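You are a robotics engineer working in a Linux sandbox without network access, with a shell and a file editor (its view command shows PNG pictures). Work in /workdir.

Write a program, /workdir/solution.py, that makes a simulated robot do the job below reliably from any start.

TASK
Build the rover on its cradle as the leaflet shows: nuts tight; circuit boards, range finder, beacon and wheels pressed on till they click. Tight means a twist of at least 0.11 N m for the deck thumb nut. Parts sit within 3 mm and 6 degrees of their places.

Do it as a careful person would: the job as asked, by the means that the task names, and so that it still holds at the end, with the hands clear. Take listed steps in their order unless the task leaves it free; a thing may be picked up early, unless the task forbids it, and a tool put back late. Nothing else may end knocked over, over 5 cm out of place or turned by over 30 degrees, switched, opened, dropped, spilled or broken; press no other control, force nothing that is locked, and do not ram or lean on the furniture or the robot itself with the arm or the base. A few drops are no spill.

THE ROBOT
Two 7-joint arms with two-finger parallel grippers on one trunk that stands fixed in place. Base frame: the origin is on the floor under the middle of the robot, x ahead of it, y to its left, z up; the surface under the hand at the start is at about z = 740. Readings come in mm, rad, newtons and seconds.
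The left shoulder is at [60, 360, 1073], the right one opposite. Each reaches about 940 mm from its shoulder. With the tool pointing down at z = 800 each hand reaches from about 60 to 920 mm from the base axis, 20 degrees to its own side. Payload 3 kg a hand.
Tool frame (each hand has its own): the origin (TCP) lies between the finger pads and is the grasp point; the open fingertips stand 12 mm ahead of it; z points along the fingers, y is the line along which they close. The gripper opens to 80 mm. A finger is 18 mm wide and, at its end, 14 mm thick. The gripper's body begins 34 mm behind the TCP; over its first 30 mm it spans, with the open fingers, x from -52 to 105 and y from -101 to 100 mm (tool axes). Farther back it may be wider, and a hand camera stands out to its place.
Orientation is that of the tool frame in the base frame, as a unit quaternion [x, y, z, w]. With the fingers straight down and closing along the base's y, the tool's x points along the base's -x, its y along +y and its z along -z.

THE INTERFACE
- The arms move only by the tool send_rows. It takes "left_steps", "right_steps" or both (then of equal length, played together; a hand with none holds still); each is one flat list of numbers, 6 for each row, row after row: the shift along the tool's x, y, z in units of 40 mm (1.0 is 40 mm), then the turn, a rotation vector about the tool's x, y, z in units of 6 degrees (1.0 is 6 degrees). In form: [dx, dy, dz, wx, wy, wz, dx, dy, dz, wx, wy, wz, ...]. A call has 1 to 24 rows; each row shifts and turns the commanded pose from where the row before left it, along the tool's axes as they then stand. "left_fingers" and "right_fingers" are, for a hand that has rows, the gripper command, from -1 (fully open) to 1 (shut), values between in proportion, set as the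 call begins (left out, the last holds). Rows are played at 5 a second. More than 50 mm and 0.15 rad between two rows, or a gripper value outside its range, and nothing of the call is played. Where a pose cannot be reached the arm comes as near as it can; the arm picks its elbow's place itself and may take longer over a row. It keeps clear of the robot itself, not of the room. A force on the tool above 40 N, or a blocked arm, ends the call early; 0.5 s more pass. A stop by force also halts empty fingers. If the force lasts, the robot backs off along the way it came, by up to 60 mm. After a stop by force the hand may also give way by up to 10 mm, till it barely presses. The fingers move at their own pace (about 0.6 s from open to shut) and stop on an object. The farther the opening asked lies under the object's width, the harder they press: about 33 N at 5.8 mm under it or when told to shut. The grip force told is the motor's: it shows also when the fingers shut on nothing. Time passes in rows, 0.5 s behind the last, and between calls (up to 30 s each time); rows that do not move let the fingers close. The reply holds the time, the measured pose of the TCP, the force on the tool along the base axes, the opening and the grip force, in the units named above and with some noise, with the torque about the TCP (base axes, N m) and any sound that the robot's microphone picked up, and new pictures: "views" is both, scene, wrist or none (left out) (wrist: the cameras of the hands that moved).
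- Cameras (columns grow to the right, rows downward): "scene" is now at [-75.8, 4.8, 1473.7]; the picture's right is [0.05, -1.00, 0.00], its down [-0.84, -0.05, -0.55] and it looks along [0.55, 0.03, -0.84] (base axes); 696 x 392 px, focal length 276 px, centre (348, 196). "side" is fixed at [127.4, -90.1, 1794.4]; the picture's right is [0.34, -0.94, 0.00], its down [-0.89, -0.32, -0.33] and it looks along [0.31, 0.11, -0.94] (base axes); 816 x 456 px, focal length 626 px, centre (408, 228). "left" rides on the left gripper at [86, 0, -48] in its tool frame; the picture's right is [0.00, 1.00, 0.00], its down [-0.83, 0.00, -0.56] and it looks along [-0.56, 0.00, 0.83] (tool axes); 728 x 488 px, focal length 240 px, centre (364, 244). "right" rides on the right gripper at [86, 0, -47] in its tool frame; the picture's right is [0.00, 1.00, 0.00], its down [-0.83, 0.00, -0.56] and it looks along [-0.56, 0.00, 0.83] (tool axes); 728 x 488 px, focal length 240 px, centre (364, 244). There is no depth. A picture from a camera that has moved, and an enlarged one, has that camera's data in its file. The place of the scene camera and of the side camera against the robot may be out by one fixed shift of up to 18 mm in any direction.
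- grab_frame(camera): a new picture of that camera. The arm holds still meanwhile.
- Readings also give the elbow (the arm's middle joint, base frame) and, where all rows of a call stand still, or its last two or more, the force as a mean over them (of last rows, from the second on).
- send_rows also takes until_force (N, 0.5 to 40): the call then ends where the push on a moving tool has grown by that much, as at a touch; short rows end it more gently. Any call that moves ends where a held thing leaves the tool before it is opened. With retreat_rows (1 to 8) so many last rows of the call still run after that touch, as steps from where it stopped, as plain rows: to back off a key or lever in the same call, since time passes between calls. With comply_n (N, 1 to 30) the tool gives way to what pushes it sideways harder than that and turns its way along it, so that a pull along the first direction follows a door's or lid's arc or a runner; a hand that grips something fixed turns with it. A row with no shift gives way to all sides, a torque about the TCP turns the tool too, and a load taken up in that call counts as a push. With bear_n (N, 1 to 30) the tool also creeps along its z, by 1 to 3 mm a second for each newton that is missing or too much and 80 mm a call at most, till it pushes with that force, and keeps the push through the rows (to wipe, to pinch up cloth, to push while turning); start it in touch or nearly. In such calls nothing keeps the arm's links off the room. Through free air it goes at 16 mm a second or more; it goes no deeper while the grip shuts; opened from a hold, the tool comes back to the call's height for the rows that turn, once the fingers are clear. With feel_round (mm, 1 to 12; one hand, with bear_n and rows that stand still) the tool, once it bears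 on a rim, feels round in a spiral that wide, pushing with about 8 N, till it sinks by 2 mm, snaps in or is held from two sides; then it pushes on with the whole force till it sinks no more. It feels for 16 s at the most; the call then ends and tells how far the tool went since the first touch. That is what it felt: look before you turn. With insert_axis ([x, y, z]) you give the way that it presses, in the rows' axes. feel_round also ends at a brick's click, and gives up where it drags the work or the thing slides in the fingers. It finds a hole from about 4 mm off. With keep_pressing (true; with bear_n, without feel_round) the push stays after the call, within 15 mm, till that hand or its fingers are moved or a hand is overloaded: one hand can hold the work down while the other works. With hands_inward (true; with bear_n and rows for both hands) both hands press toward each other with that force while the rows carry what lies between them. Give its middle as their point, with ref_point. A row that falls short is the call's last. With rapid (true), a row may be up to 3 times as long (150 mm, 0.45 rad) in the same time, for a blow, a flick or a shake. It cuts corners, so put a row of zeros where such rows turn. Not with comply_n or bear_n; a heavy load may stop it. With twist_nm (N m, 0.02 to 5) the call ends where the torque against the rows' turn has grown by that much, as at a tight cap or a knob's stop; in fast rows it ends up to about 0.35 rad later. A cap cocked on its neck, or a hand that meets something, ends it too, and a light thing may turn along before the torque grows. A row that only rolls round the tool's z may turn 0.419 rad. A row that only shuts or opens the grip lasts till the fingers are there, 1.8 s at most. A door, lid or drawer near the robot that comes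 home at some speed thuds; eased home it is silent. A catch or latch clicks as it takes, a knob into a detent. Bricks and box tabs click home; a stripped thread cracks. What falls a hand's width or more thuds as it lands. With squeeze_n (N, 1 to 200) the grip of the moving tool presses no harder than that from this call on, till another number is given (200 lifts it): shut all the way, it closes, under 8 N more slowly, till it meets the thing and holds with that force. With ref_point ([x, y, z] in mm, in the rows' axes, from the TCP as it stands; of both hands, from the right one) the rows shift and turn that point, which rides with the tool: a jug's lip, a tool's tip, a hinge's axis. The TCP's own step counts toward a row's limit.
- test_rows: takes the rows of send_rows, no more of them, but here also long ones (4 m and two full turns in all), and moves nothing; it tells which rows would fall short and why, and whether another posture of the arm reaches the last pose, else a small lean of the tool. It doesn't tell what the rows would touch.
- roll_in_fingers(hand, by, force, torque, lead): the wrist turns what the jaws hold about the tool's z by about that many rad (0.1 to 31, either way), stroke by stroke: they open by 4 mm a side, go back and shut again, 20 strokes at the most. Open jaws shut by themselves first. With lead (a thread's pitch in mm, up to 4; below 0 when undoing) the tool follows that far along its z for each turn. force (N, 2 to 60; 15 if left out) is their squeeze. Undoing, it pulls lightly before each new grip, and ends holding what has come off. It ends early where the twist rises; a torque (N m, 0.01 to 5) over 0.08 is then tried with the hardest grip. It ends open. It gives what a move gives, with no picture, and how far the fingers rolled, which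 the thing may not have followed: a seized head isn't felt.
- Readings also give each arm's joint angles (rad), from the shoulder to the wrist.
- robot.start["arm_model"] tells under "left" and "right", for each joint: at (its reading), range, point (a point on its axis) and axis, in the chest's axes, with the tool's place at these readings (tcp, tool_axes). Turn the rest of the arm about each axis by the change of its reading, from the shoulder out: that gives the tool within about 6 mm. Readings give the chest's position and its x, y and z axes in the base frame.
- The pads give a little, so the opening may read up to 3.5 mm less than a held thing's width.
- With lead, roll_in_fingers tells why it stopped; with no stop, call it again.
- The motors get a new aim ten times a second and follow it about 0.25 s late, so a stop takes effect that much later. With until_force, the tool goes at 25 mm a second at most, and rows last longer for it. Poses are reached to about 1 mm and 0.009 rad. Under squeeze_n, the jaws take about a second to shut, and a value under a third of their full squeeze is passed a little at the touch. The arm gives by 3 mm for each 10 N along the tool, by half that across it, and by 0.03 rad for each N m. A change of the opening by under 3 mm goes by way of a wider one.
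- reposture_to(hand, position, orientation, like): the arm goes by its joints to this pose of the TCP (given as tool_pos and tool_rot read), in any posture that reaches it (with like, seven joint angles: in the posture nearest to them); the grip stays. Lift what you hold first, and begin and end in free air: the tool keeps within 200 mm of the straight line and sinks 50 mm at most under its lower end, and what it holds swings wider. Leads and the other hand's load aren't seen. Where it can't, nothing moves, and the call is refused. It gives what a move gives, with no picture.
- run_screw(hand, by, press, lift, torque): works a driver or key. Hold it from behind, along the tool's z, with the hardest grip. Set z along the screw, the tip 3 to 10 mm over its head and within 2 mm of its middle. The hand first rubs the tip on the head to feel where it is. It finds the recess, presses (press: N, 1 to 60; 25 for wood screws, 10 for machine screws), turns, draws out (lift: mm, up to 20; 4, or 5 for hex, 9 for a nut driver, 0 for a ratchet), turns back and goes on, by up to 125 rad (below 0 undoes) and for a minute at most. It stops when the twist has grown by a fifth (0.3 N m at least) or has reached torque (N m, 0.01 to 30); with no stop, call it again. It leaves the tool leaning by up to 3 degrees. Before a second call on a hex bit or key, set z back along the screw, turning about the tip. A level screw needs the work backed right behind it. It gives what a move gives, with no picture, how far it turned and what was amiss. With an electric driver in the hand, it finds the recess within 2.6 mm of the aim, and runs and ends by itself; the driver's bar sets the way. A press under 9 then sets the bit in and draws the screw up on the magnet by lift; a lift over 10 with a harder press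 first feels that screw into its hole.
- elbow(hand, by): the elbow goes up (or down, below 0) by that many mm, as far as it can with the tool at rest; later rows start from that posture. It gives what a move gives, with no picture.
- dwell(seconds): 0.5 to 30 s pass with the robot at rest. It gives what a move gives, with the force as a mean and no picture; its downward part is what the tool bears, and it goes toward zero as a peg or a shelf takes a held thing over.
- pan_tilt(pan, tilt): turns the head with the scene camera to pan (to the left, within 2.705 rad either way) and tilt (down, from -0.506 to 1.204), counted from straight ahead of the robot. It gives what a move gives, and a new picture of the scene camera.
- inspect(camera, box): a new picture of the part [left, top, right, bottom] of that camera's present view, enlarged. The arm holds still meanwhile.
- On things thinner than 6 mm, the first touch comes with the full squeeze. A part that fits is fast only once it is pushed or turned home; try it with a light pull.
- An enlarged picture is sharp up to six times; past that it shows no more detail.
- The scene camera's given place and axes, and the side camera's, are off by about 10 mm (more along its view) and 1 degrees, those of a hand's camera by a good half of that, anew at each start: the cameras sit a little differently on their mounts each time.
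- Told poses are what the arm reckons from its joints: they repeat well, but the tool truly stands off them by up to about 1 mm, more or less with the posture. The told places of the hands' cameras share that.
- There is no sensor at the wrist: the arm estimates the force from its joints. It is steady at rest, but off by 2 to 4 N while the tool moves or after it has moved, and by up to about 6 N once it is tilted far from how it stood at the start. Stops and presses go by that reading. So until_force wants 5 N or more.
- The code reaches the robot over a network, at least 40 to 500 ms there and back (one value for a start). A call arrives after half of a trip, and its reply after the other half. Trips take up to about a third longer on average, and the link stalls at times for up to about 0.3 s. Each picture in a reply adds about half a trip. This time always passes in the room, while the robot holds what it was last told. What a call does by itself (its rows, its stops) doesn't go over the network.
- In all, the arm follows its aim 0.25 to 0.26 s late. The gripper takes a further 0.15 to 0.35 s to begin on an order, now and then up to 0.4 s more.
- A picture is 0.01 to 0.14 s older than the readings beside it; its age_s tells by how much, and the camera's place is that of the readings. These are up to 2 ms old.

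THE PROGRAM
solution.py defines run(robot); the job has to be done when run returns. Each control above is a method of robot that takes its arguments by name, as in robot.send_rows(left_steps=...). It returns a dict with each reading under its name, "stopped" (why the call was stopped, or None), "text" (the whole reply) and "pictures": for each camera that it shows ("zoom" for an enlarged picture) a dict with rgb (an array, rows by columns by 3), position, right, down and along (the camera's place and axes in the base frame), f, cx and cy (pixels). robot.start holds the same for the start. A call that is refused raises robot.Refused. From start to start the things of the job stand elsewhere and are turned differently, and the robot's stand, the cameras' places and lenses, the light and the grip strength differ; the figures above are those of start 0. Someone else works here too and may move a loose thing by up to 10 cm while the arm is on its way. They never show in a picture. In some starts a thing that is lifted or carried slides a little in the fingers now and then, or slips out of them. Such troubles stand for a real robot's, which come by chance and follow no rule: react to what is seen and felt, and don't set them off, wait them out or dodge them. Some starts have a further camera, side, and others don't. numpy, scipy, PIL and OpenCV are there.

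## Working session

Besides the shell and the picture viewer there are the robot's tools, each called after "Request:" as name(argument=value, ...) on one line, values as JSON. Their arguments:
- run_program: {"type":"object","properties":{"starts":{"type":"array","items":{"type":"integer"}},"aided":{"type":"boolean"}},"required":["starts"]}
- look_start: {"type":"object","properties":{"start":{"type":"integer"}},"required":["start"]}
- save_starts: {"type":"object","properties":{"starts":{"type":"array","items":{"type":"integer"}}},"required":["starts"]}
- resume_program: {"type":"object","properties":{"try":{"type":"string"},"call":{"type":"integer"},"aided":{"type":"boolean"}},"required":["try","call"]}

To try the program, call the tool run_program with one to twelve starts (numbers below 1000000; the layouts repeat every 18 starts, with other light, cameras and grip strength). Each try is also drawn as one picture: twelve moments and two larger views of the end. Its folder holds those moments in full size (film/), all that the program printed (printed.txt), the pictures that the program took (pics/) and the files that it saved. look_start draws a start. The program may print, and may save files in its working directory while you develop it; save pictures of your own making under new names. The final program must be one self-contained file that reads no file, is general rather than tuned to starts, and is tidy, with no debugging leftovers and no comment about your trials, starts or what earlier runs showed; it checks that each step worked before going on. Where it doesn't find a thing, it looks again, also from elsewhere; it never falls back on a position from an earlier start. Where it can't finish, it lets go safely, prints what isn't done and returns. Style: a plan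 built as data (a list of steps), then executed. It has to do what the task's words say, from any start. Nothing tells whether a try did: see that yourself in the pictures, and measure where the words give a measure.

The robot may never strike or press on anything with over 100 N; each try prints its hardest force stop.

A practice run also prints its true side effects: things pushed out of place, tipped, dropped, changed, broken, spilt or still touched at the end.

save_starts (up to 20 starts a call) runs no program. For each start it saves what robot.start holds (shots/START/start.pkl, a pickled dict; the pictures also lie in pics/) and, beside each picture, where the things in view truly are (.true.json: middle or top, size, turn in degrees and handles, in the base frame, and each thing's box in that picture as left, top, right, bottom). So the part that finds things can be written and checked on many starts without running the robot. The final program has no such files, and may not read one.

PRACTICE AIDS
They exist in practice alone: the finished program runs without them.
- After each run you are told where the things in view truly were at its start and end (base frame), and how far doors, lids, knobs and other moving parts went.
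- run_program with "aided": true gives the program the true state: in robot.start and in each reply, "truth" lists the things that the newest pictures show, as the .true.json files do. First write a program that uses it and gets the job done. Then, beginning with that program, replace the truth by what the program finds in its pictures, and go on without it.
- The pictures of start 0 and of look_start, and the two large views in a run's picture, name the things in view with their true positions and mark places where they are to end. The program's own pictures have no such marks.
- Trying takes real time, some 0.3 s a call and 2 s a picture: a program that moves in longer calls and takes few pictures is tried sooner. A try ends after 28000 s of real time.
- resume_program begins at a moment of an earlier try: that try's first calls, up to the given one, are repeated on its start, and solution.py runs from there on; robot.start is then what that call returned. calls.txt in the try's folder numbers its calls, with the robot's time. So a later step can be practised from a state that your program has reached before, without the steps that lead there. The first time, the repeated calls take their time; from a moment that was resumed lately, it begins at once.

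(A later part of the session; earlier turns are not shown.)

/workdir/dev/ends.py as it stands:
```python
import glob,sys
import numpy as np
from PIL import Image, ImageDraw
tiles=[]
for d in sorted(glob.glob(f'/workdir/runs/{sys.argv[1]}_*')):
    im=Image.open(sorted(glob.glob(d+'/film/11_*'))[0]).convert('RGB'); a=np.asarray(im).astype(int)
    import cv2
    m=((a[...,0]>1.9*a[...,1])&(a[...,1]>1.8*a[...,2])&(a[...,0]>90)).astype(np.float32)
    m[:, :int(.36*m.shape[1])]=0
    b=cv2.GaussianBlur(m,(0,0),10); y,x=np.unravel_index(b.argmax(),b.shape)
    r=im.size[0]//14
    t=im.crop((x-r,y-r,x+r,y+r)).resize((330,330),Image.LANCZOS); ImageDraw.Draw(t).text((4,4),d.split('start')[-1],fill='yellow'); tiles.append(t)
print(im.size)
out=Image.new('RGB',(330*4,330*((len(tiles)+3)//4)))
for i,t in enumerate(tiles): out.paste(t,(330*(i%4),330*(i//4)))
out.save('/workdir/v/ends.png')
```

View /workdir/v/ov.png

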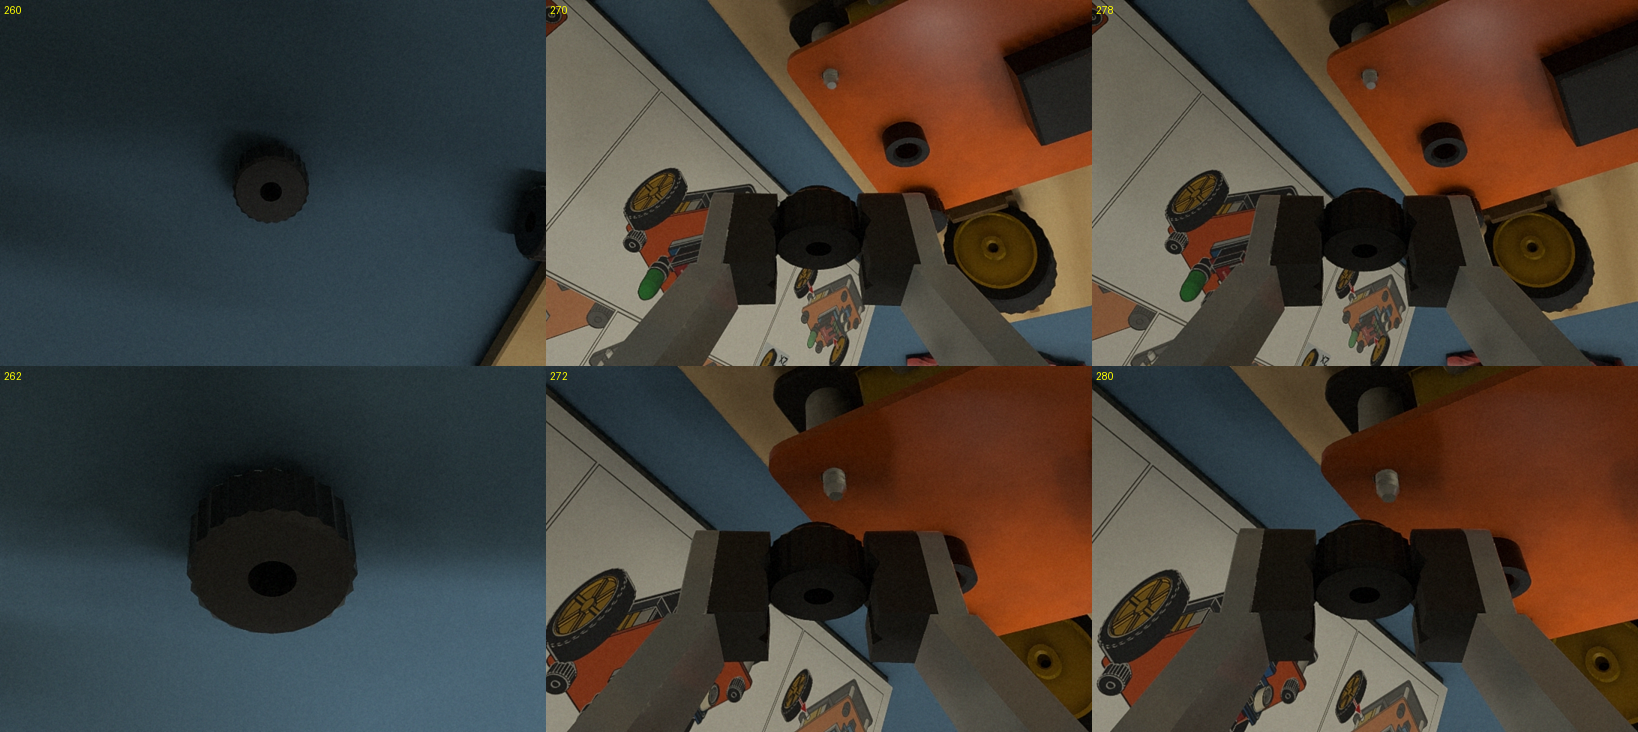

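```bash
cd /workdir && ls && wc -l src/*.py && cmp solution.py dev/final_v2.py && cat src/g_job.py
```

```text
dev
mont.py
pics
runs
shots
solution.py
src
src_old
src_old2
src_old3
src_old4
src_old5
src_old6
src_old7
src_old8
src_old9
start0
v
  196 src/a_geom.py
  252 src/b_view.py
  143 src/c_parts.py
  289 src/d_find.py
  177 src/e_arm.py
  190 src/f_plan.py
  541 src/g_job.py
 1788 total


# ----------------------------------------------------------------------------
# The job
# ----------------------------------------------------------------------------

class Step:
    """One part of the leaflet.

    The part goes to its seat on its base, along the way given in the seat's axes; it first meets the base so many mm
    (depth) before it is home, and is then laid in, pressed on or screwed down.
    """

    def __init__(self, name, kind, base, seat, depth, finish, way=-Z):
        self.name, self.kind, self.base = name, KINDS[kind], base
        self.seat, self.depth, self.finish, self.way = seat, depth, finish, way


CORNERS = dict(zip(("rear left", "rear right", "front left", "front right"), POSTS))
PLAN = [
    Step("battery", "battery", "chassis", shift(-37, 0, 0), 6, "lay"),
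    Step("left motor", "motor", "chassis", shift(30.5, 40, 11), 7, "lay"),
    Step("right motor", "motor", "chassis", shift(30.5, -40, 11) @ UPSIDE_DOWN, 7, "lay", way=Z),
    *[Step(f"{corner} spacer", "spacer", "chassis", shift(*post, 11), 31, "lay") for corner, post in CORNERS.items()],
    Step("deck", "deck", "chassis", shift(z=22), 9, "lay"),
    *[Step(f"{corner} nut", "nut", "deck", shift(*post, 3), 6, "screw") for corner, post in CORNERS.items()],
    Step("controller", "controller", "deck", shift(z=9.5), 5, "press"),
    Step("shield", "shield", "controller", shift(-4, 0, 11.7), 6, "press"),
    Step("beacon", "beacon", "deck", shift(66, 0, 4), 7, "press"),
    Step("range finder", "finder", "deck", shift(-66, 0, 4), 7, "press"),
    *[Step(f"{side} wheel", "wheel", f"{side} motor", shift(20.5, 24.5, 0) @ turn(X, -90), 8, "press") for side in ("left", "right")]]
VIEW_OFFSETS = [(0, 0, 0), (-70, 40, -40), (50, -60, -20), (-50, -80, -40), (40, 50, -50)]


class Lookout:
    """Moves the arms through free air, and finds out where things are."""

    def __init__(self, robot):
        self.link = Link(robot)
        self.arms = [Arm(self.link, "left", 1), Arm(self.link, "right", -1)]
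        self.scene, self.held, self.move = None, None, None

    def other(self, arm):
        return self.arms[arm is self.arms[0]]

    def look(self, arm, points=None, rim=0.0):
        view = arm.look(points, rim)
        centre = view.at_height(view.size / 2, self.scene.bench[2, 3] + BOARD_TOP)
        width = view.pixel_size(centre) * view.size[0]
        arm.light = view.sort_colours(self.scene.ground(width / 60, centre, width), arm.light)
        return view

    def travel(self, arm, pose, near=None):
        """Takes the hand to a pose by the shortest route that clears everything; the other hand goes out of the way."""
        other = self.other(arm)
        if gap(other.pose, other.home)[0] > 30:
            self.route(other, other.home)
        self.route(arm, pose, near)

    def route(self, arm, pose, near=None):
        relief = Relief(self.scene, [self.held])
        load = moved(inverse(self.move.grip), self.held.kind.skin) if self.held and arm is self.move.arm else np.zeros((0, 3))
        (end,), (strain,) = arm.solve(pose, near)
        if not np.isfinite(strain):
            raise OutOfReach("a place is out of reach")
        there, home = (pose, end), (arm.home, arm.solve(arm.home)[0][0])

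        def above(stop, by):
            higher = shift(z=by) @ stop[0]
            higher[:2, 3] -= 0.25 * max(by - 60, 0) * unit(higher[:2, 3] - arm.pivots[0, :2])
            (joints,), (strain,) = arm.solve(higher, stop[1])
            return [(higher, joints)] if by and np.isfinite(strain) else []

        for via, (up, down) in itertools.product(([], [home]), ((0, 0), (50, 0), (0, 50), (50, 50), (130, 0), (0, 130), (130, 130))):
            here = (arm.pose, arm.joints)
            stops = [here] + above(here, up) + via + above(there, down) + [there]
            room = np.concatenate([relief.clearance(arm, a[1], b[1], load) for a, b in zip(stops, stops[1:])])
            if (room > np.minimum(20, np.where(np.arange(len(room)) < len(room) / 2, room[0], room[-1]) - 1)).all():
                with contextlib.suppress(Refused):
                    for stop in stops[1:]:
                        self.felt(arm.swing(*stop))
                    return
        raise Trouble("no way is clear")

    def rise(self):
        """Lifts each hand that is low."""
        for arm in self.arms:
            height = arm.pose[2, 3] - self.scene.bench[2, 3]
            if height < 80:
                arm.glide(raised(arm.pose, 90 - height))

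    def felt(self, reply):
        if reply["stopped"]:
            raise Trouble(reply["stopped"].split(";")[0])

    def calibrate(self, arm):
        for _ in range(3):
            views = []
            for opening in (12, 80):
                arm.jaws(opening)
                views.append(arm.look(arm.pose[:3, 3], 55))
            mount, support = calibrate(views[::-1])
            if support > 0.35:
                arm.mount = mount
                return
        raise Trouble(f"the {arm.name} camera does not show the fingers")

    def find_bench(self):
        """Finds the chassis and the leaflet from high above, and then the loose parts."""
        for arm in self.arms:
            self.felt(arm.swing(arm.home, arm.solve(arm.home)[0][0]))
            self.calibrate(arm)
        ground = np.insert(lattice(np.arange(200, 950, 4.0), np.arange(-600, 600, 4.0)), 2, TABLE_HEIGHT, axis=2)
        for offset in VIEW_OFFSETS:
            views, found = [], []
            for arm in self.arms:
                station = shift(*np.multiply(offset, (1, arm.side, 1))) @ arm.home
                if gap(arm.pose, station)[0] > 10:
                    self.felt(arm.swing(station, arm.solve(station)[0][0]))
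                views.append(arm.look())
                arm.light = views[-1].sort_colours(ground[::3, ::3], arm.light)
                found += search(views[-1], FRAME, ground - MAT_TOP * Z, lambda point: TABLE_HEIGHT + CRADLE_HEIGHT,
                                lambda shape, pose: doubt(15, 8, 0.3, 8))
            merit, pose = max(found, key=lambda option: option[0], default=(0, None))
            if merit > 0.25:
                self.scene = scene = Scene(settled(FRAME, pose))
                scene.leaflet = fit([(view, LEAFLET) for view in views], scene.leaflet, doubt(20, 0.5, 0.1, 3), 40)[0]
                if self.survey(offset):
                    return
        raise Trouble("the chassis is not to be found")

    def survey(self, offset=(0, 0, 0)):
        """Looks over the whole bench with both hands and finds the loose parts anew; tells whether the rover was made out."""
        scene, views, close = self.scene, [], []
        for arm in self.arms:
            station = pointing_down((0, 0, 0), 90 * arm.side, 20)
            station[:3, 3] = moved(scene.bench, np.add((-30, 225, 370), offset) * (1, arm.side, 1)) - (station @ MOUNT)[:3, 3]
            self.travel(arm, station)
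            arm.jaws(80)
            close.append(self.look(arm, scene.bench[:3, 3], 85))
            views += [self.look(arm, moved(scene.bench, (x, y * arm.side, -30)), 160) for y in (110, 370) for x in (-140, 100)]
        bare = len(scene.rover) == 1
        seen = scene.refit_rover(close, doubt(15, 10 if bare else 0.3, 0.05, 3), 16)
        if bare:
            scene.bench = settled(FRAME, scene.rover["chassis"].pose)
            scene.leaflet[2, 3] = scene.bench[2, 3] + MAT_TOP
            scene.leaflet = fit([(view, LEAFLET) for view in views], scene.leaflet, doubt(20, 0.5, 0.1, 3), 16)[0]
        before, scene.loose = scene.loose, []
        for kind in KINDS.values():
            poses = [pose for _, pose in scene.spot(views, kind, scene.ground())]
            found = [Thing(kind, facing(pose, (pose - scene.bench)[:3, 3]) if kind.shape is WHEEL else pose) for pose in poses]
            found += [old for old in before if old.kind is kind and all(gap(old.pose, new.pose)[0] > 20 for new in found)]
            scene.loose += found[:kind.count - sum(part.kind is kind for part in scene.rover.values())]
        return seen


class Builder(Lookout):
    """Carries the plan out."""

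    def seat(self, step):
        return self.scene.rover[step.base].pose @ step.seat

    def choose(self, step):
        """The loose part to move next, and its move: one that may fall, else one for this step, else one in its way."""
        scene, seat = self.scene, self.seat(step)
        for offset in VIEW_OFFSETS:
            if not any(thing.kind is step.kind for thing in scene.loose):
                self.survey(offset)
        wanted = sorted((thing for thing in scene.loose if thing.kind is step.kind),
                        key=lambda thing: np.linalg.norm(thing.centre - seat[:3, 3]))
        if not wanted:
            raise Stuck("the part is not to be found")
        for thing in filter(scene.teetering, scene.loose):
            move = self.plan(step, thing)
            if move:
                return thing, move
        options = [(thing, move) for thing in wanted if (move := self.plan(step, thing))]
        if options:
            return max(options, key=lambda option: (option[1].direct, step.kind.same_way_up(option[1].goal, seat)))
        for thing in wanted:
            with contextlib.suppress(OutOfReach):
                self.examine(thing)
            move = self.plan(step, thing)
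            if move:
                return thing, move
        for thing in wanted:
            near = [other for other in scene.loose if other not in wanted
                    and np.linalg.norm(other.centre - thing.centre) < other.shape.radius + 90]
            for group in [[other] for other in near] + [near]:
                for other in group if group and self.plan(step, thing, group) else []:
                    move = self.plan(step, other)
                    if move:
                        return other, move
        raise Trouble("no grip is within reach")

    def plan(self, step, thing, without=()):
        """A move of the thing to the step's seat or, failing that, to a better place on the board; else None.

        Where there is no room to grip the thing squarely it is gripped askew, and turns as the fingers close.
        """
        self.scene.settle(thing)
        kind, relief, seat = thing.kind, Relief(self.scene, [thing, *without]), self.seat(step)
        wanted, screwed = kind is step.kind, step.finish == "screw"
        spots, costs = free_spots(relief, self.scene, thing, self.arms[int(seat[1, 3] < 0)], 80 if wanted else 150)
        lies = sorted((lies[0] for lies in kind.lies), key=lambda lie: -kind.same_way_up(lie, seat if wanted else thing.pose))
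        for skews in ([0], [-12, 12]):
            starts = np.vstack([shift(*thing.centre) @ turn(Z, skew) @ shift(*-thing.centre) @ thing.pose @ kind.spins for skew in skews])
            if wanted and not kind.tumbled(thing.pose) and (not screwed or thing.pose[2, 2] > 0.985):
                move = choose_move(self.arms, relief, kind, starts, seat @ kind.spins, [0] if screwed else LEANS)
                if move:
                    move.direct = True
                    return move
            for lie, slack in itertools.product(lies if len(spots) else [], [UPRIGHT, *kind.slack]):
                ways = [kind.resting(turn(Z, yaw) @ slack @ lie) for yaw in range(0, 360, 45)]
                goals = np.array([shift(*spot) @ way for spot in spots for way in ways])
                move = choose_move(self.arms, relief, kind, starts, goals, LEANS, np.repeat(costs, len(ways)))
                if move:
                    return move
        return None

    def examine(self, thing):
        """Looks at the thing from near, with the hand that gets over it most easily."""
        tools = np.array([pointing_down(thing.centre, yaw, lean) @ shift(z=-110) for yaw in ANY for lean in range(-45, 46, 15)])
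        arm, tool, joints = easiest(self.arms, Relief(self.scene), tools, 80)
        self.travel(arm, tool, joints)
        arm.jaws(80)
        self.refind(arm, thing)

    def refind(self, arm, thing):
        """Looks for the thing where it should be, then round about, and gives the view. A thing that is gone is forgotten."""
        scene, shape, was = self.scene, thing.shape, thing.pose
        for within in (12 + shape.radius / 4, 130):
            view = self.look(arm, thing.centre, 0.9 * shape.radius + max(within, 35))
            found = scene.spot([view], thing.kind, scene.ground(1.5, thing.centre, within + shape.radius), [thing])
            found.append(rated(view, thing.kind, best_fit([(view, shape)], was, scene.leeway(shape, was), 4), view.covered()))
            merit, pose = max(found, key=lambda option: option[0])
            if merit > LEAST_MERIT:
                thing.pose = facing(pose, was[:3, 2]) if shape is WHEEL else pose
                if shape is WHEEL and wrong_way_round(view, thing.pose):
                    thing.pose = thing.pose @ UPSIDE_DOWN
                return view
            scene.upset.add(thing.kind)
        scene.loose.remove(thing)
        raise Lost("the part is not where it was")

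    def approach(self, step, thing):
        """Goes over the thing and looks at it, till the move that suits it starts beneath the hand; gives the views."""
        views = []
        for _ in range(5):
            move, arm, was = self.move, self.move.arm, thing.centre
            over = np.array([raised(move.start @ move.grip, by) for by in np.linspace(110, 55, 5)])
            self.travel(arm, over[np.isfinite(arm.solve(over, move.start_joints)[1]).argmax()], move.start_joints)
            arm.jaws(move.width + PICK_SPARE)
            view = self.refind(arm, thing)
            views = [*views, view] if np.linalg.norm(thing.centre - was) < 8 else [view]
            if len(views) > 1:
                self.scene.refit(views, thing, self.scene.leeway(thing.shape, thing.pose), 4)
            if len(views) > 2 and gap(thing.kind.aligned(thing.pose, move.start), move.start)[1] < 20:
                return views
            better = self.plan(step, thing)
            if not better:
                raise Trouble("no grip is within reach")
            self.move, (aside, askew) = better, gap(arm.pose, raised(better.start @ better.grip, 85))
            if (better.arm, better.width) == (arm, move.width) and aside < 45 and askew < 20 and (
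                    np.abs(better.start_joints - move.start_joints).max() < 0.6):
                return views
        raise Trouble("the part does not stay put")

    def pick(self, step):
        """Takes hold of the next part and lifts it."""
        thing, self.move = self.choose(step)
        views, move, scene = self.approach(step, thing), self.move, self.scene
        arm = move.arm
        self.felt(arm.glide(raised(move.start @ move.grip, 40)))
        views.append(self.look(arm, thing.corners, 12))
        scene.refit(views, thing, scene.leeway(thing.shape, thing.pose), 3)
        if belied(views[-1], thing.shape, thing.pose):
            raise Trouble("the part has moved")
        thing.pose = thing.kind.aligned(settled(thing.kind, thing.pose), move.start)
        tool = shift(*thing.centre - moved(move.start, thing.shape.middle)) @ move.start @ move.grip
        self.felt(arm.glide(raised(tool, 22)))
        if arm.glide(tool, until_force=8)["stopped"]:
            if gap(arm.pose, tool)[0] > 3.5:
                raise Trouble("the fingers came down on something")
            arm.glide(raised(arm.pose, 1))
        arm.jaws(0)
        if not move.gripping():
            arm.let_go(move.width + PICK_SPARE)
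            raise Trouble("the grip missed")
        move.close_on(thing.pose)
        self.held = thing
        self.felt(arm.glide(raised(arm.pose, 60)))

    def sight(self, step, views):
        """Brings the rover's pose, and above all that of the step's base, in line with the views; tells whether they show it."""
        scene = self.scene
        seen = scene.refit_rover(views, doubt(2, 1.5, 0.3, 0.6), 4) or scene.refit_rover(views, doubt(6, 1.5, 0.3, 2), 12, 0.35)
        if seen:
            scene.refit(views, scene.rover[step.base], doubt(0.4, 0.2, 0.2, 0.3), 1.2)
        return seen

    def check_grip(self, *others):
        """Measures how the part sits in the fingers, in a picture that also shows the other points.

        The part is taken to have slid only if that explains the picture clearly better.
        """
        move, thing = self.move, self.held
        if not move.gripping():
            raise Trouble("the part has slipped out")
        thing.pose = move.part
        view, fits = self.look(move.arm, np.vstack([thing.corners, *others]), 22), []
        for spread, reach, least in ((((1.5, 0.5), 2, 0.7, 0.7), 3, 0.0), (((2, 0.6), 3, (2, 6), 2), 6, 0.12)):
            thing.pose = move.part
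            support = self.scene.refit([view], thing, doubt(*spread, view.tool[:3, :3]), reach, view.tool @ inverse(move.taken))
            if support > 0.27:
                fits.append((support - least, thing.pose))
        if not fits:
            raise Trouble("the part does not sit right in the fingers")
        thing.pose = max(fits, key=lambda option: option[0])[1]
        move.grip = inverse(thing.pose) @ view.tool
        view.hand = view.hand + [(thing.shape, thing.pose)]
        return view

    def way(self, step):
        return self.seat(step)[:3, :3] @ step.way

    def tool_at(self, step, short):
        """The tool pose that holds the part so many mm short of its seat."""
        return shift(*-short * self.way(step)) @ step.kind.aligned(self.seat(step), self.move.goal) @ self.move.grip

    def short(self, step):
        """How far the held part is from its seat, along its way."""
        return (self.seat(step) - self.move.part)[:3, 3] @ self.way(step)

    def brace(self, step):
        """Holds the board down with the free hand, near the line of a sideways push, so that it does not slide."""
        arm = self.other(self.move.arm)
        spots = np.insert(lattice(np.arange(-125, 101, 25), arm.side * np.arange(140, 301, 40)), 2, BOARD_TOP + 15, axis=2)
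        spots = moved(self.scene.bench, spots.reshape(-1, 3)) - self.seat(step)[:3, 3]
        spots = np.repeat(spots[np.linalg.norm(spots, axis=1) > 270], 8, axis=0)
        tools = np.array([pointing_down(self.seat(step)[:3, 3] + spot, 45 * i) for i, spot in enumerate(spots)])
        _, tool, joints = easiest([arm], Relief(self.scene), tools, 25, np.linalg.norm(np.cross(spots, self.way(step)), axis=1) / 100)
        arm.jaws(25)
        self.route(arm, raised(tool, 50), joints)
        self.felt(arm.glide(raised(tool, 8)))
        arm.glide(raised(tool, -8), 2.0, until_force=6)
        arm.bear(-Z, 20, 1, keep_pressing=True)

    def line_up(self, step):
        """Brings the held part to just before its base, by two pictures of both.

        A nut has to sit on the tool's axis by then, for once it has touched its post it cannot be lifted off again.
        """
        arm, views = self.move.arm, []
        for short, over in ((5, 35), (7, 0)):
            self.felt(arm.glide(raised(self.tool_at(step, step.depth + short), over)))
            views.append(self.check_grip(moved(self.seat(step), step.kind.shape.corners)))
            self.sight(step, views)
        part = inverse(self.move.grip)
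        if step.finish == "screw" and (np.linalg.norm(part[:2, 3]) > 1.8 or tilt(part) > 4):
            raise Trouble("the nut is askew in the fingers")
        self.felt(arm.glide(self.tool_at(step, step.depth + 4)))

    def lay(self, step):
        """Lets the part find its way down, if it has not; tells whether it is down."""
        short = self.short(step)
        if short > 1.8:
            self.move.arm.bear(self.way(step), 10, 1, **({"feel_round": 3} if short > 3 else {}))
        return self.short(step) < step.depth / 2

    def press(self, step):
        """Presses the part on, if it has not clicked yet; tells whether it has clicked."""
        arm, way = self.move.arm, self.way(step)
        if not self.link.clicks:
            arm.bear(way, 16, 1, feel_round=3)
        if not self.link.clicks and self.short(step) < step.depth - 2:
            arm.glide(shift(*6 * way) @ arm.pose, 1.0, until_force=25)
        return self.link.clicks > 0

    def screw(self, step):
        """Sets the nut on its post and runs it down till it has twice taken the twist; tells whether it found the post.

        The twist is well over what counts as tight; it is eased where the fingers keep slipping round the nut.
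        """
        arm = self.move.arm
        arm.bear(self.way(step), 8, 1, feel_round=3)
        if not 2 < self.short(step) < 7.5:
            return False
        station = (*self.move.part[:2, 3], self.seat(step)[2, 3] + 18.5)
        self.held, rolled, stops = None, 0.0, 0
        for by in [6.5] + [13] * 11:
            twist = float(np.interp(rolled, (40, 75), (0.17, 0.13)))
            reply = self.link.call("roll_in_fingers", hand=arm.name, by=by, force=20, torque=twist, lead=0.8)
            rolled, stop = rolled + reply["fingers rolled"], reply["stopped"] or ""
            stops += "twist" in stop
            if "nothing" in stop or stops and rolled < 25:
                raise Stuck("the nut does not run down its post")
            if stops == 2:
                return True
            arm.unwind(station)
        raise Stuck("the nut does not get tight")

    def check_seated(self, step, thing):
        """Makes sure by sight, from a second place if need be, that a part sits on its seat."""
        arm, views, spread = self.move.arm, [], doubt(0.6, 0.6, 2, 2)
        spread[:3, :3] += 4 * np.outer(self.way(step), self.way(step))
        for _ in range(2):
            views.append(self.look(arm, thing.corners, 25))
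            seen = self.sight(step, views)
            seat = thing.pose = step.kind.aligned(self.seat(step), thing.pose)
            support = self.scene.refit(views, thing, spread, 4)
            aside, askew = gap(thing.pose, step.kind.aligned(seat, thing.pose))
            if seen and support > 0.25 and aside < 2.8 and askew < 6:
                return
            arm.glide(raised(arm.pose, 35))
        raise Trouble("the part is not home")

    def insert(self, step):
        """Brings the held part home. One that is pressed on is known to be so by its click, a nut by its twist."""
        move, arm, thing = self.move, self.move.arm, self.held
        self.travel(arm, raised(self.tool_at(step, step.depth + 5), 45), move.goal_joints)
        if abs(self.way(step)[2]) < 0.5:
            self.brace(step)
        for _ in range(4):
            self.line_up(step)
            self.link.clicks = 0
            arm.glide(self.tool_at(step, -3), 2.0, until_force=8)
            if getattr(self, step.finish)(step):
                break
            self.felt(arm.glide(shift(*(self.short(step) - step.depth - 6) * self.way(step)) @ arm.pose, 4.0))
        else:
            raise Trouble("the part does not go in")
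        thing.pose = step.kind.aligned(self.seat(step), move.part)
        self.release()
        if step.finish == "lay":
            self.check_seated(step, thing)
        self.scene.loose.remove(thing)
        self.scene.rover[step.name] = thing
        self.rise()

    def release(self):
        arm = self.move.arm
        arm.let_go(self.move.width + RELEASE_SPARE if arm.opening < self.move.width + 3 else arm.opening)
        self.held = None
        arm.glide(raised(arm.pose, 45))

    def set_down(self, goal, joints):
        move, arm, thing = self.move, self.move.arm, self.held
        self.travel(arm, raised(goal @ move.grip, 55), joints)
        self.felt(arm.glide(raised(goal @ move.grip, 20)))
        with contextlib.suppress(Trouble):
            self.check_grip()
        arm.glide(shift(z=-5) @ goal @ move.grip, 2.0, until_force=6)
        thing.pose = move.part
        self.release()

    def hand_over(self):
        """Passes a part that is held by its underside to the other hand, which takes it crosswise by its top."""
        give, thing, scene = self.move, self.held, self.scene
        arm, relief = self.other(give.arm), Relief(scene, [thing])
        hold, width, depths = next(hold for hold in thing.kind.holds if abs(hold[0][:3, 1] @ give.grip[:3, 1]) < 0.5)
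        grip, (spots, costs) = hold @ turn(Y, 180) @ shift(z=-depths[0]), free_spots(relief, scene, thing, arm, 0)
        tools = np.reshape([shift(*spot) @ thing.kind.resting(turn(Z, yaw)) @ grip for spot in spots for yaw in ANY], (-1, 4, 4))
        _, tool, joints = easiest([arm], relief, tools, width + RELEASE_SPARE, np.repeat(costs, len(ANY)))
        take = Move(arm, grip, width, [tool @ inverse(grip)] * 2, [joints] * 2)
        self.travel(give.arm, shift(*moved(scene.bench, (-100, 130, 200))) @ turn(X, 90 * give.arm.side) @ turn(Z, 135 * give.arm.side))
        self.check_grip()
        arm.jaws(80)
        self.route(arm, give.part @ grip @ shift(z=-80))
        if not arm.glide(give.part @ grip, until_force=10)["stopped"]:
            arm.jaws(0)
        self.move, leaving = (take, give.arm) if take.gripping() else (give, arm)
        leaving.jaws(80)
        leaving.glide(leaving.pose @ shift(z=-80))
        if self.move is give:
            raise Trouble("the other hand missed the part")

    def recover(self):
        """Leaves the hands empty and in free air; a part that has slipped out is looked for beneath the hand."""
        scene, move, thing = self.scene, self.move, self.held
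        slipped = thing and not move.gripping()
        if slipped:
            self.held, below = None, move.part[:3, 3]
            scene.upset.add(thing.kind)
            thing.pose = move.start
            if np.linalg.norm((below - thing.centre)[:2]) > 40:
                thing.pose = shift(*below[:2], scene.floor(below)) @ thing.kind.resting(frame(axes=move.part[:3, :3]))
        self.rise()
        if slipped:
            self.refind(move.arm, thing)
        elif thing:
            self.set_down(move.start, move.start_joints)

    def fit_part(self, step):
        """Brings a part home, by way of the board where it first needs another grip, and tries otherwise after a trouble."""
        troubles, trouble, self.move = 0, None, None
        for arm in self.arms:
            arm.shunned = [self.seat(step)] if arm.side * self.way(step)[1] > 0.5 else []
        for _ in range(16):
            try:
                if trouble:
                    self.recover()
                    if isinstance(trouble, Lost) or troubles % 3 == 0:
                        self.survey()
                    trouble = None
                self.pick(step)
                if self.move.direct:
                    return self.insert(step)
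                if self.held.kind.flat and self.move.grip[2, 2] > 0.97:
                    self.hand_over()
                self.set_down(self.move.goal, self.move.goal_joints)
                self.move.arm.shunned.append(self.move.start @ self.move.grip)
            except Stuck:
                raise
            except Trouble as new:
                print(f"{step.name}: {new}")
                troubles, trouble = troubles + 1, new
                if self.move:
                    self.move.arm.shunned.append((self.move.goal if self.held else self.move.start) @ self.move.grip)
        raise trouble or Trouble("the part could not be brought to its place")

    def withdraw(self):
        """Puts down whatever is held, and takes both hands clear of the work."""
        for _ in range(3):
            with contextlib.suppress(Trouble):
                if self.scene:
                    self.recover()
                    self.travel(self.arms[0], self.arms[0].home)
                return


def run(robot):
    builder, to_do = Builder(robot), list(PLAN)
    try:
        builder.find_bench()
        while to_do:
            builder.fit_part(to_do[0])
            to_do.pop(0)
    except Exception as trouble:
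        print(f"Not done ({trouble}):", ", ".join(step.name for step in to_do))
    builder.withdraw()
```

```bash
cd /workdir && cat src/e_arm.py && python3 dev/ends.py 034
```

```text
# ----------------------------------------------------------------------------
# The arms
# ----------------------------------------------------------------------------

class Trouble(Exception):
    """A step did not go as it should."""


class OutOfReach(Trouble):
    """No posture of the arm brings the hand to a pose."""


class Refused(Trouble):
    """The robot has refused a call, and nothing has moved."""


class Lost(Trouble):
    """A part is not where it was thought to be."""


class Stuck(Trouble):
    """Trying anew cannot help."""


class Link:
    """The robot, with its latest readings."""

    def __init__(self, robot):
        self.robot, self.readings, self.clicks = robot, dict(robot.start), 0

    def call(self, control, **arguments):
        try:
            reply = getattr(self.robot, control)(**arguments)
        except self.robot.Refused as refusal:
            raise Refused(f"{control} was refused: {refusal}") from None
        self.readings.update(reply)
        self.clicks += "snap" in str(reply.get("heard"))
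        return reply


def pointing_down(place, yaw=0.0, lean=0.0):
    """A tool pose with the fingers down; a lean above zero raises the camera's side."""
    return shift(*place) @ turn(Z, yaw) @ turn(Y, 180 + lean)


class Arm:
    ROW_SHIFT, ROW_TURN = 40.0, np.radians(6)

    def __init__(self, link, name, side):
        self.link, self.name, self.side = link, name, side
        start = link.readings
        model = start["arm_model"][name]
        chest = frame(start["chest position"], np.array(start["chest axes"]).T)
        self.rest, self.limits = np.array(model["at"]), np.array(model["range"]).T
        self.pivots, self.axes = moved(chest, model["point"]), unit(np.array(model["axis"]) @ chest[:3, :3].T)
        self.flange = chest @ frame(model["tcp"], Rotation.from_matrix(np.array(model["tool_axes"]).T).as_matrix())
        self.lens = start["pictures"][name]
        self.mount, self.light, self.shunned = MOUNT, np.zeros(3), []
        self.home = pointing_down((400, 400 * side, 1180), -25 * side)

    def reading(self, what):
        return self.link.readings[f"{self.name}_{what}"]

    @property
    def pose(self):
        return frame(self.reading("tool_pos"), Rotation.from_quat(self.reading("tool_rot")).as_matrix())

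    @property
    def joints(self):
        return np.array(self.reading("joint angles"))

    @property
    def opening(self):
        return self.reading("gripper_width")

    def forward(self, joints):
        """For rows of joint angles: the tool poses, and each joint's place and axis."""
        chain = np.tile(np.eye(4), (len(joints), 1, 1))
        places, axes = [], []
        for pivot, axis, angle in zip(self.pivots, self.axes, (joints - self.rest).T):
            places.append(chain[:, :3, :3] @ pivot + chain[:, :3, 3])
            axes.append(chain[:, :3, :3] @ axis)
            chain[:, :3, :3] = chain[:, :3, :3] @ Rotation.from_rotvec(np.outer(angle, axis)).as_matrix()
            chain[:, :3, 3] = places[-1] - chain[:, :3, :3] @ pivot
        return chain @ self.flange, np.stack(places, 1), np.stack(axes, 1)

    def solve(self, poses, near=None):
        """Joint angles with the elbow up for each tool pose, and a strain (infinite where out of reach)."""
        poses = np.reshape(poses, (-1, 4, 4))
        low, high = self.limits + [[0.1, 0.1, 0.1, 0.4, 0.1, 0.25, 0.1], [-0.1] * 7]
        if near is None:
            joints = np.tile([0, 0.3, 0, 2.0, 0, 0.9, 0], (len(poses), 1))
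            outward = poses[:, :3, 3] - 200 * poses[:, :3, 2] - self.pivots[0]
            joints[:, 0] = self.axes[0, 2] * np.arctan2(outward[:, 1], outward[:, 0])
            tools, _, axes = self.forward(joints)
            have, want = tools[:, :3, 1], poses[:, :3, 1]
            roll = np.arctan2((np.cross(have, want) * axes[:, 6]).sum(1), (have * want).sum(1))
            middle = (low[6] + high[6]) / 2
            joints[:, 6] = (roll - middle + np.pi) % (2 * np.pi) - np.pi + middle
        else:
            joints = np.array(np.broadcast_to(near, (len(poses), 7)))
        for settle in np.arange(20) >= 14:
            tools, places, axes = self.forward(joints)
            miss = np.c_[(poses - tools)[:, :3, 3] / 300,
                         Rotation.from_matrix(poses[:, :3, :3] @ tools[:, :3, :3].transpose(0, 2, 1)).as_rotvec()]
            slopes = np.concatenate([np.cross(axes, tools[:, None, :3, 3] - places) / 300, axes], 2)
            normal, pull = slopes @ slopes.transpose(0, 2, 1) + 1e-3 * np.eye(7), slopes @ miss[..., None]
            normal[:, 2, 2] += 0.01
            pull[:, 2, 0] -= 0.0 if settle else 0.01 * joints[:, 2]
            step = np.linalg.solve(normal, pull)[..., 0]
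            joints = np.clip(joints + step / np.maximum(1, 2 * np.abs(step).max(1, keepdims=True)), low, high)
        room = np.minimum(joints - low, high - joints)
        strain = ((1 - room / [0.3, 0.3, 0.3, 0.3, 0.3, 0.4, 0.6]).clip(0) ** 2).sum(1) + joints[:, 2] ** 2 + 0.3 * joints[:, 4] ** 2
        return joints, np.where((np.linalg.norm(miss, axis=1) < 0.004) & (np.abs(joints[:, 2]) < 0.6), strain, np.inf)

    def swing(self, pose, joints):
        """Goes through free air by the joints."""
        return self.link.call("reposture_to", hand=self.name, position=pose[:3, 3].tolist(), like=joints.tolist(),
                              orientation=Rotation.from_matrix(pose[:3, :3]).as_quat().tolist())

    def rows(self, rows, opening=None, **options):
        if opening is not None:
            options[self.name + "_fingers"] = float(np.clip(1 - opening / 40, -1, 1))
        return self.link.call("send_rows", **{self.name + "_steps": np.ravel(rows).tolist()}, **options)

    def glide(self, pose, stride=25.0, **options):
        """Goes straight to the pose, by so many mm a row at the most."""
        twist = twist_between(self.pose, pose)
        count = int(np.clip(np.ceil(max(np.linalg.norm(twist[:3]) / stride, np.linalg.norm(twist[3:]) / 0.1)), 1, 24))
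        axes = [nudged(self.pose, twist * i / count)[:3, :3] for i in range(count)]
        return self.rows([np.r_[twist[:3] @ a / self.ROW_SHIFT, twist[3:] @ a / self.ROW_TURN] / count for a in axes], **options)

    def jaws(self, opening):
        """Sets the opening; a small change goes by way of a wider one, and so takes longer."""
        change = abs(min(opening, 80) - self.opening)
        if change > 1:
            self.rows(np.zeros((1 if change > 4 else 8, 6)), opening)

    def let_go(self, opening):
        """Opens the fingers so far, and farther as long as they press on something."""
        self.jaws(opening)
        for wider in np.arange(self.opening + 5, 85, 5):
            if self.reading("grasp_force") > 1:
                self.jaws(wider)

    def unwind(self, place):
        """Sets the open hand back round a nut, for it wanders as it rolls, and turns the wrist back from its limit."""
        self.jaws(31)
        for _ in range(3):
            yaw = np.arctan2(-self.pose[0, 1], self.pose[1, 1]) + 1.2 * max(self.joints[6] - self.limits[1, 6] + 0.85, 0)
            self.glide(pointing_down(place, np.degrees(yaw)), until_force=8)
            if self.joints[6] < self.limits[1, 6] - 0.7:
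                break

    def bear(self, way, force, seconds, **options):
        """Pushes along a direction of the base frame."""
        return self.rows(np.zeros((round(5 * seconds), 6)), bear_n=force, insert_axis=(way @ self.pose[:3, :3]).tolist(), **options)

    def look(self, points=None, rim=0.0):
        """A picture from the hand's camera: all of it, or enlarged to the points and so many mm round them."""
        if points is None:
            picture = self.link.call("grab_frame", camera=self.name)["pictures"][self.name]
        else:
            whole = np.array(self.lens["rgb"].shape[1::-1])
            local = moved(inverse(self.pose @ self.mount), np.reshape(points, (-1, 3)))
            scale = self.lens["f"] / local[:, 2:].clip(10)
            low, high = (end((self.lens["cx"], self.lens["cy"]) + scale * (local[:, :2] + sign * rim), axis=0).clip(0, whole)
                         for end, sign in ((np.min, -1), (np.max, 1)))
            half = whole / 2 * max(((high - low) / whole).max(), 1 / 6)
            middle = np.clip((low + high) / 2, half, whole - half)
            box = np.round(np.r_[middle - half, middle + half]).astype(int).tolist()
            picture = self.link.call("inspect", camera=self.name, box=box)["pictures"]["zoom"]
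        axes = Rotation.from_matrix(np.array([picture[k] for k in ("right", "down", "along")]).T).as_matrix()
        tool = frame(self.reading("tool_pos"), axes @ MOUNT[:3, :3].T)
        return View(picture, tool, self.mount, self.opening)
(640, 400)
```

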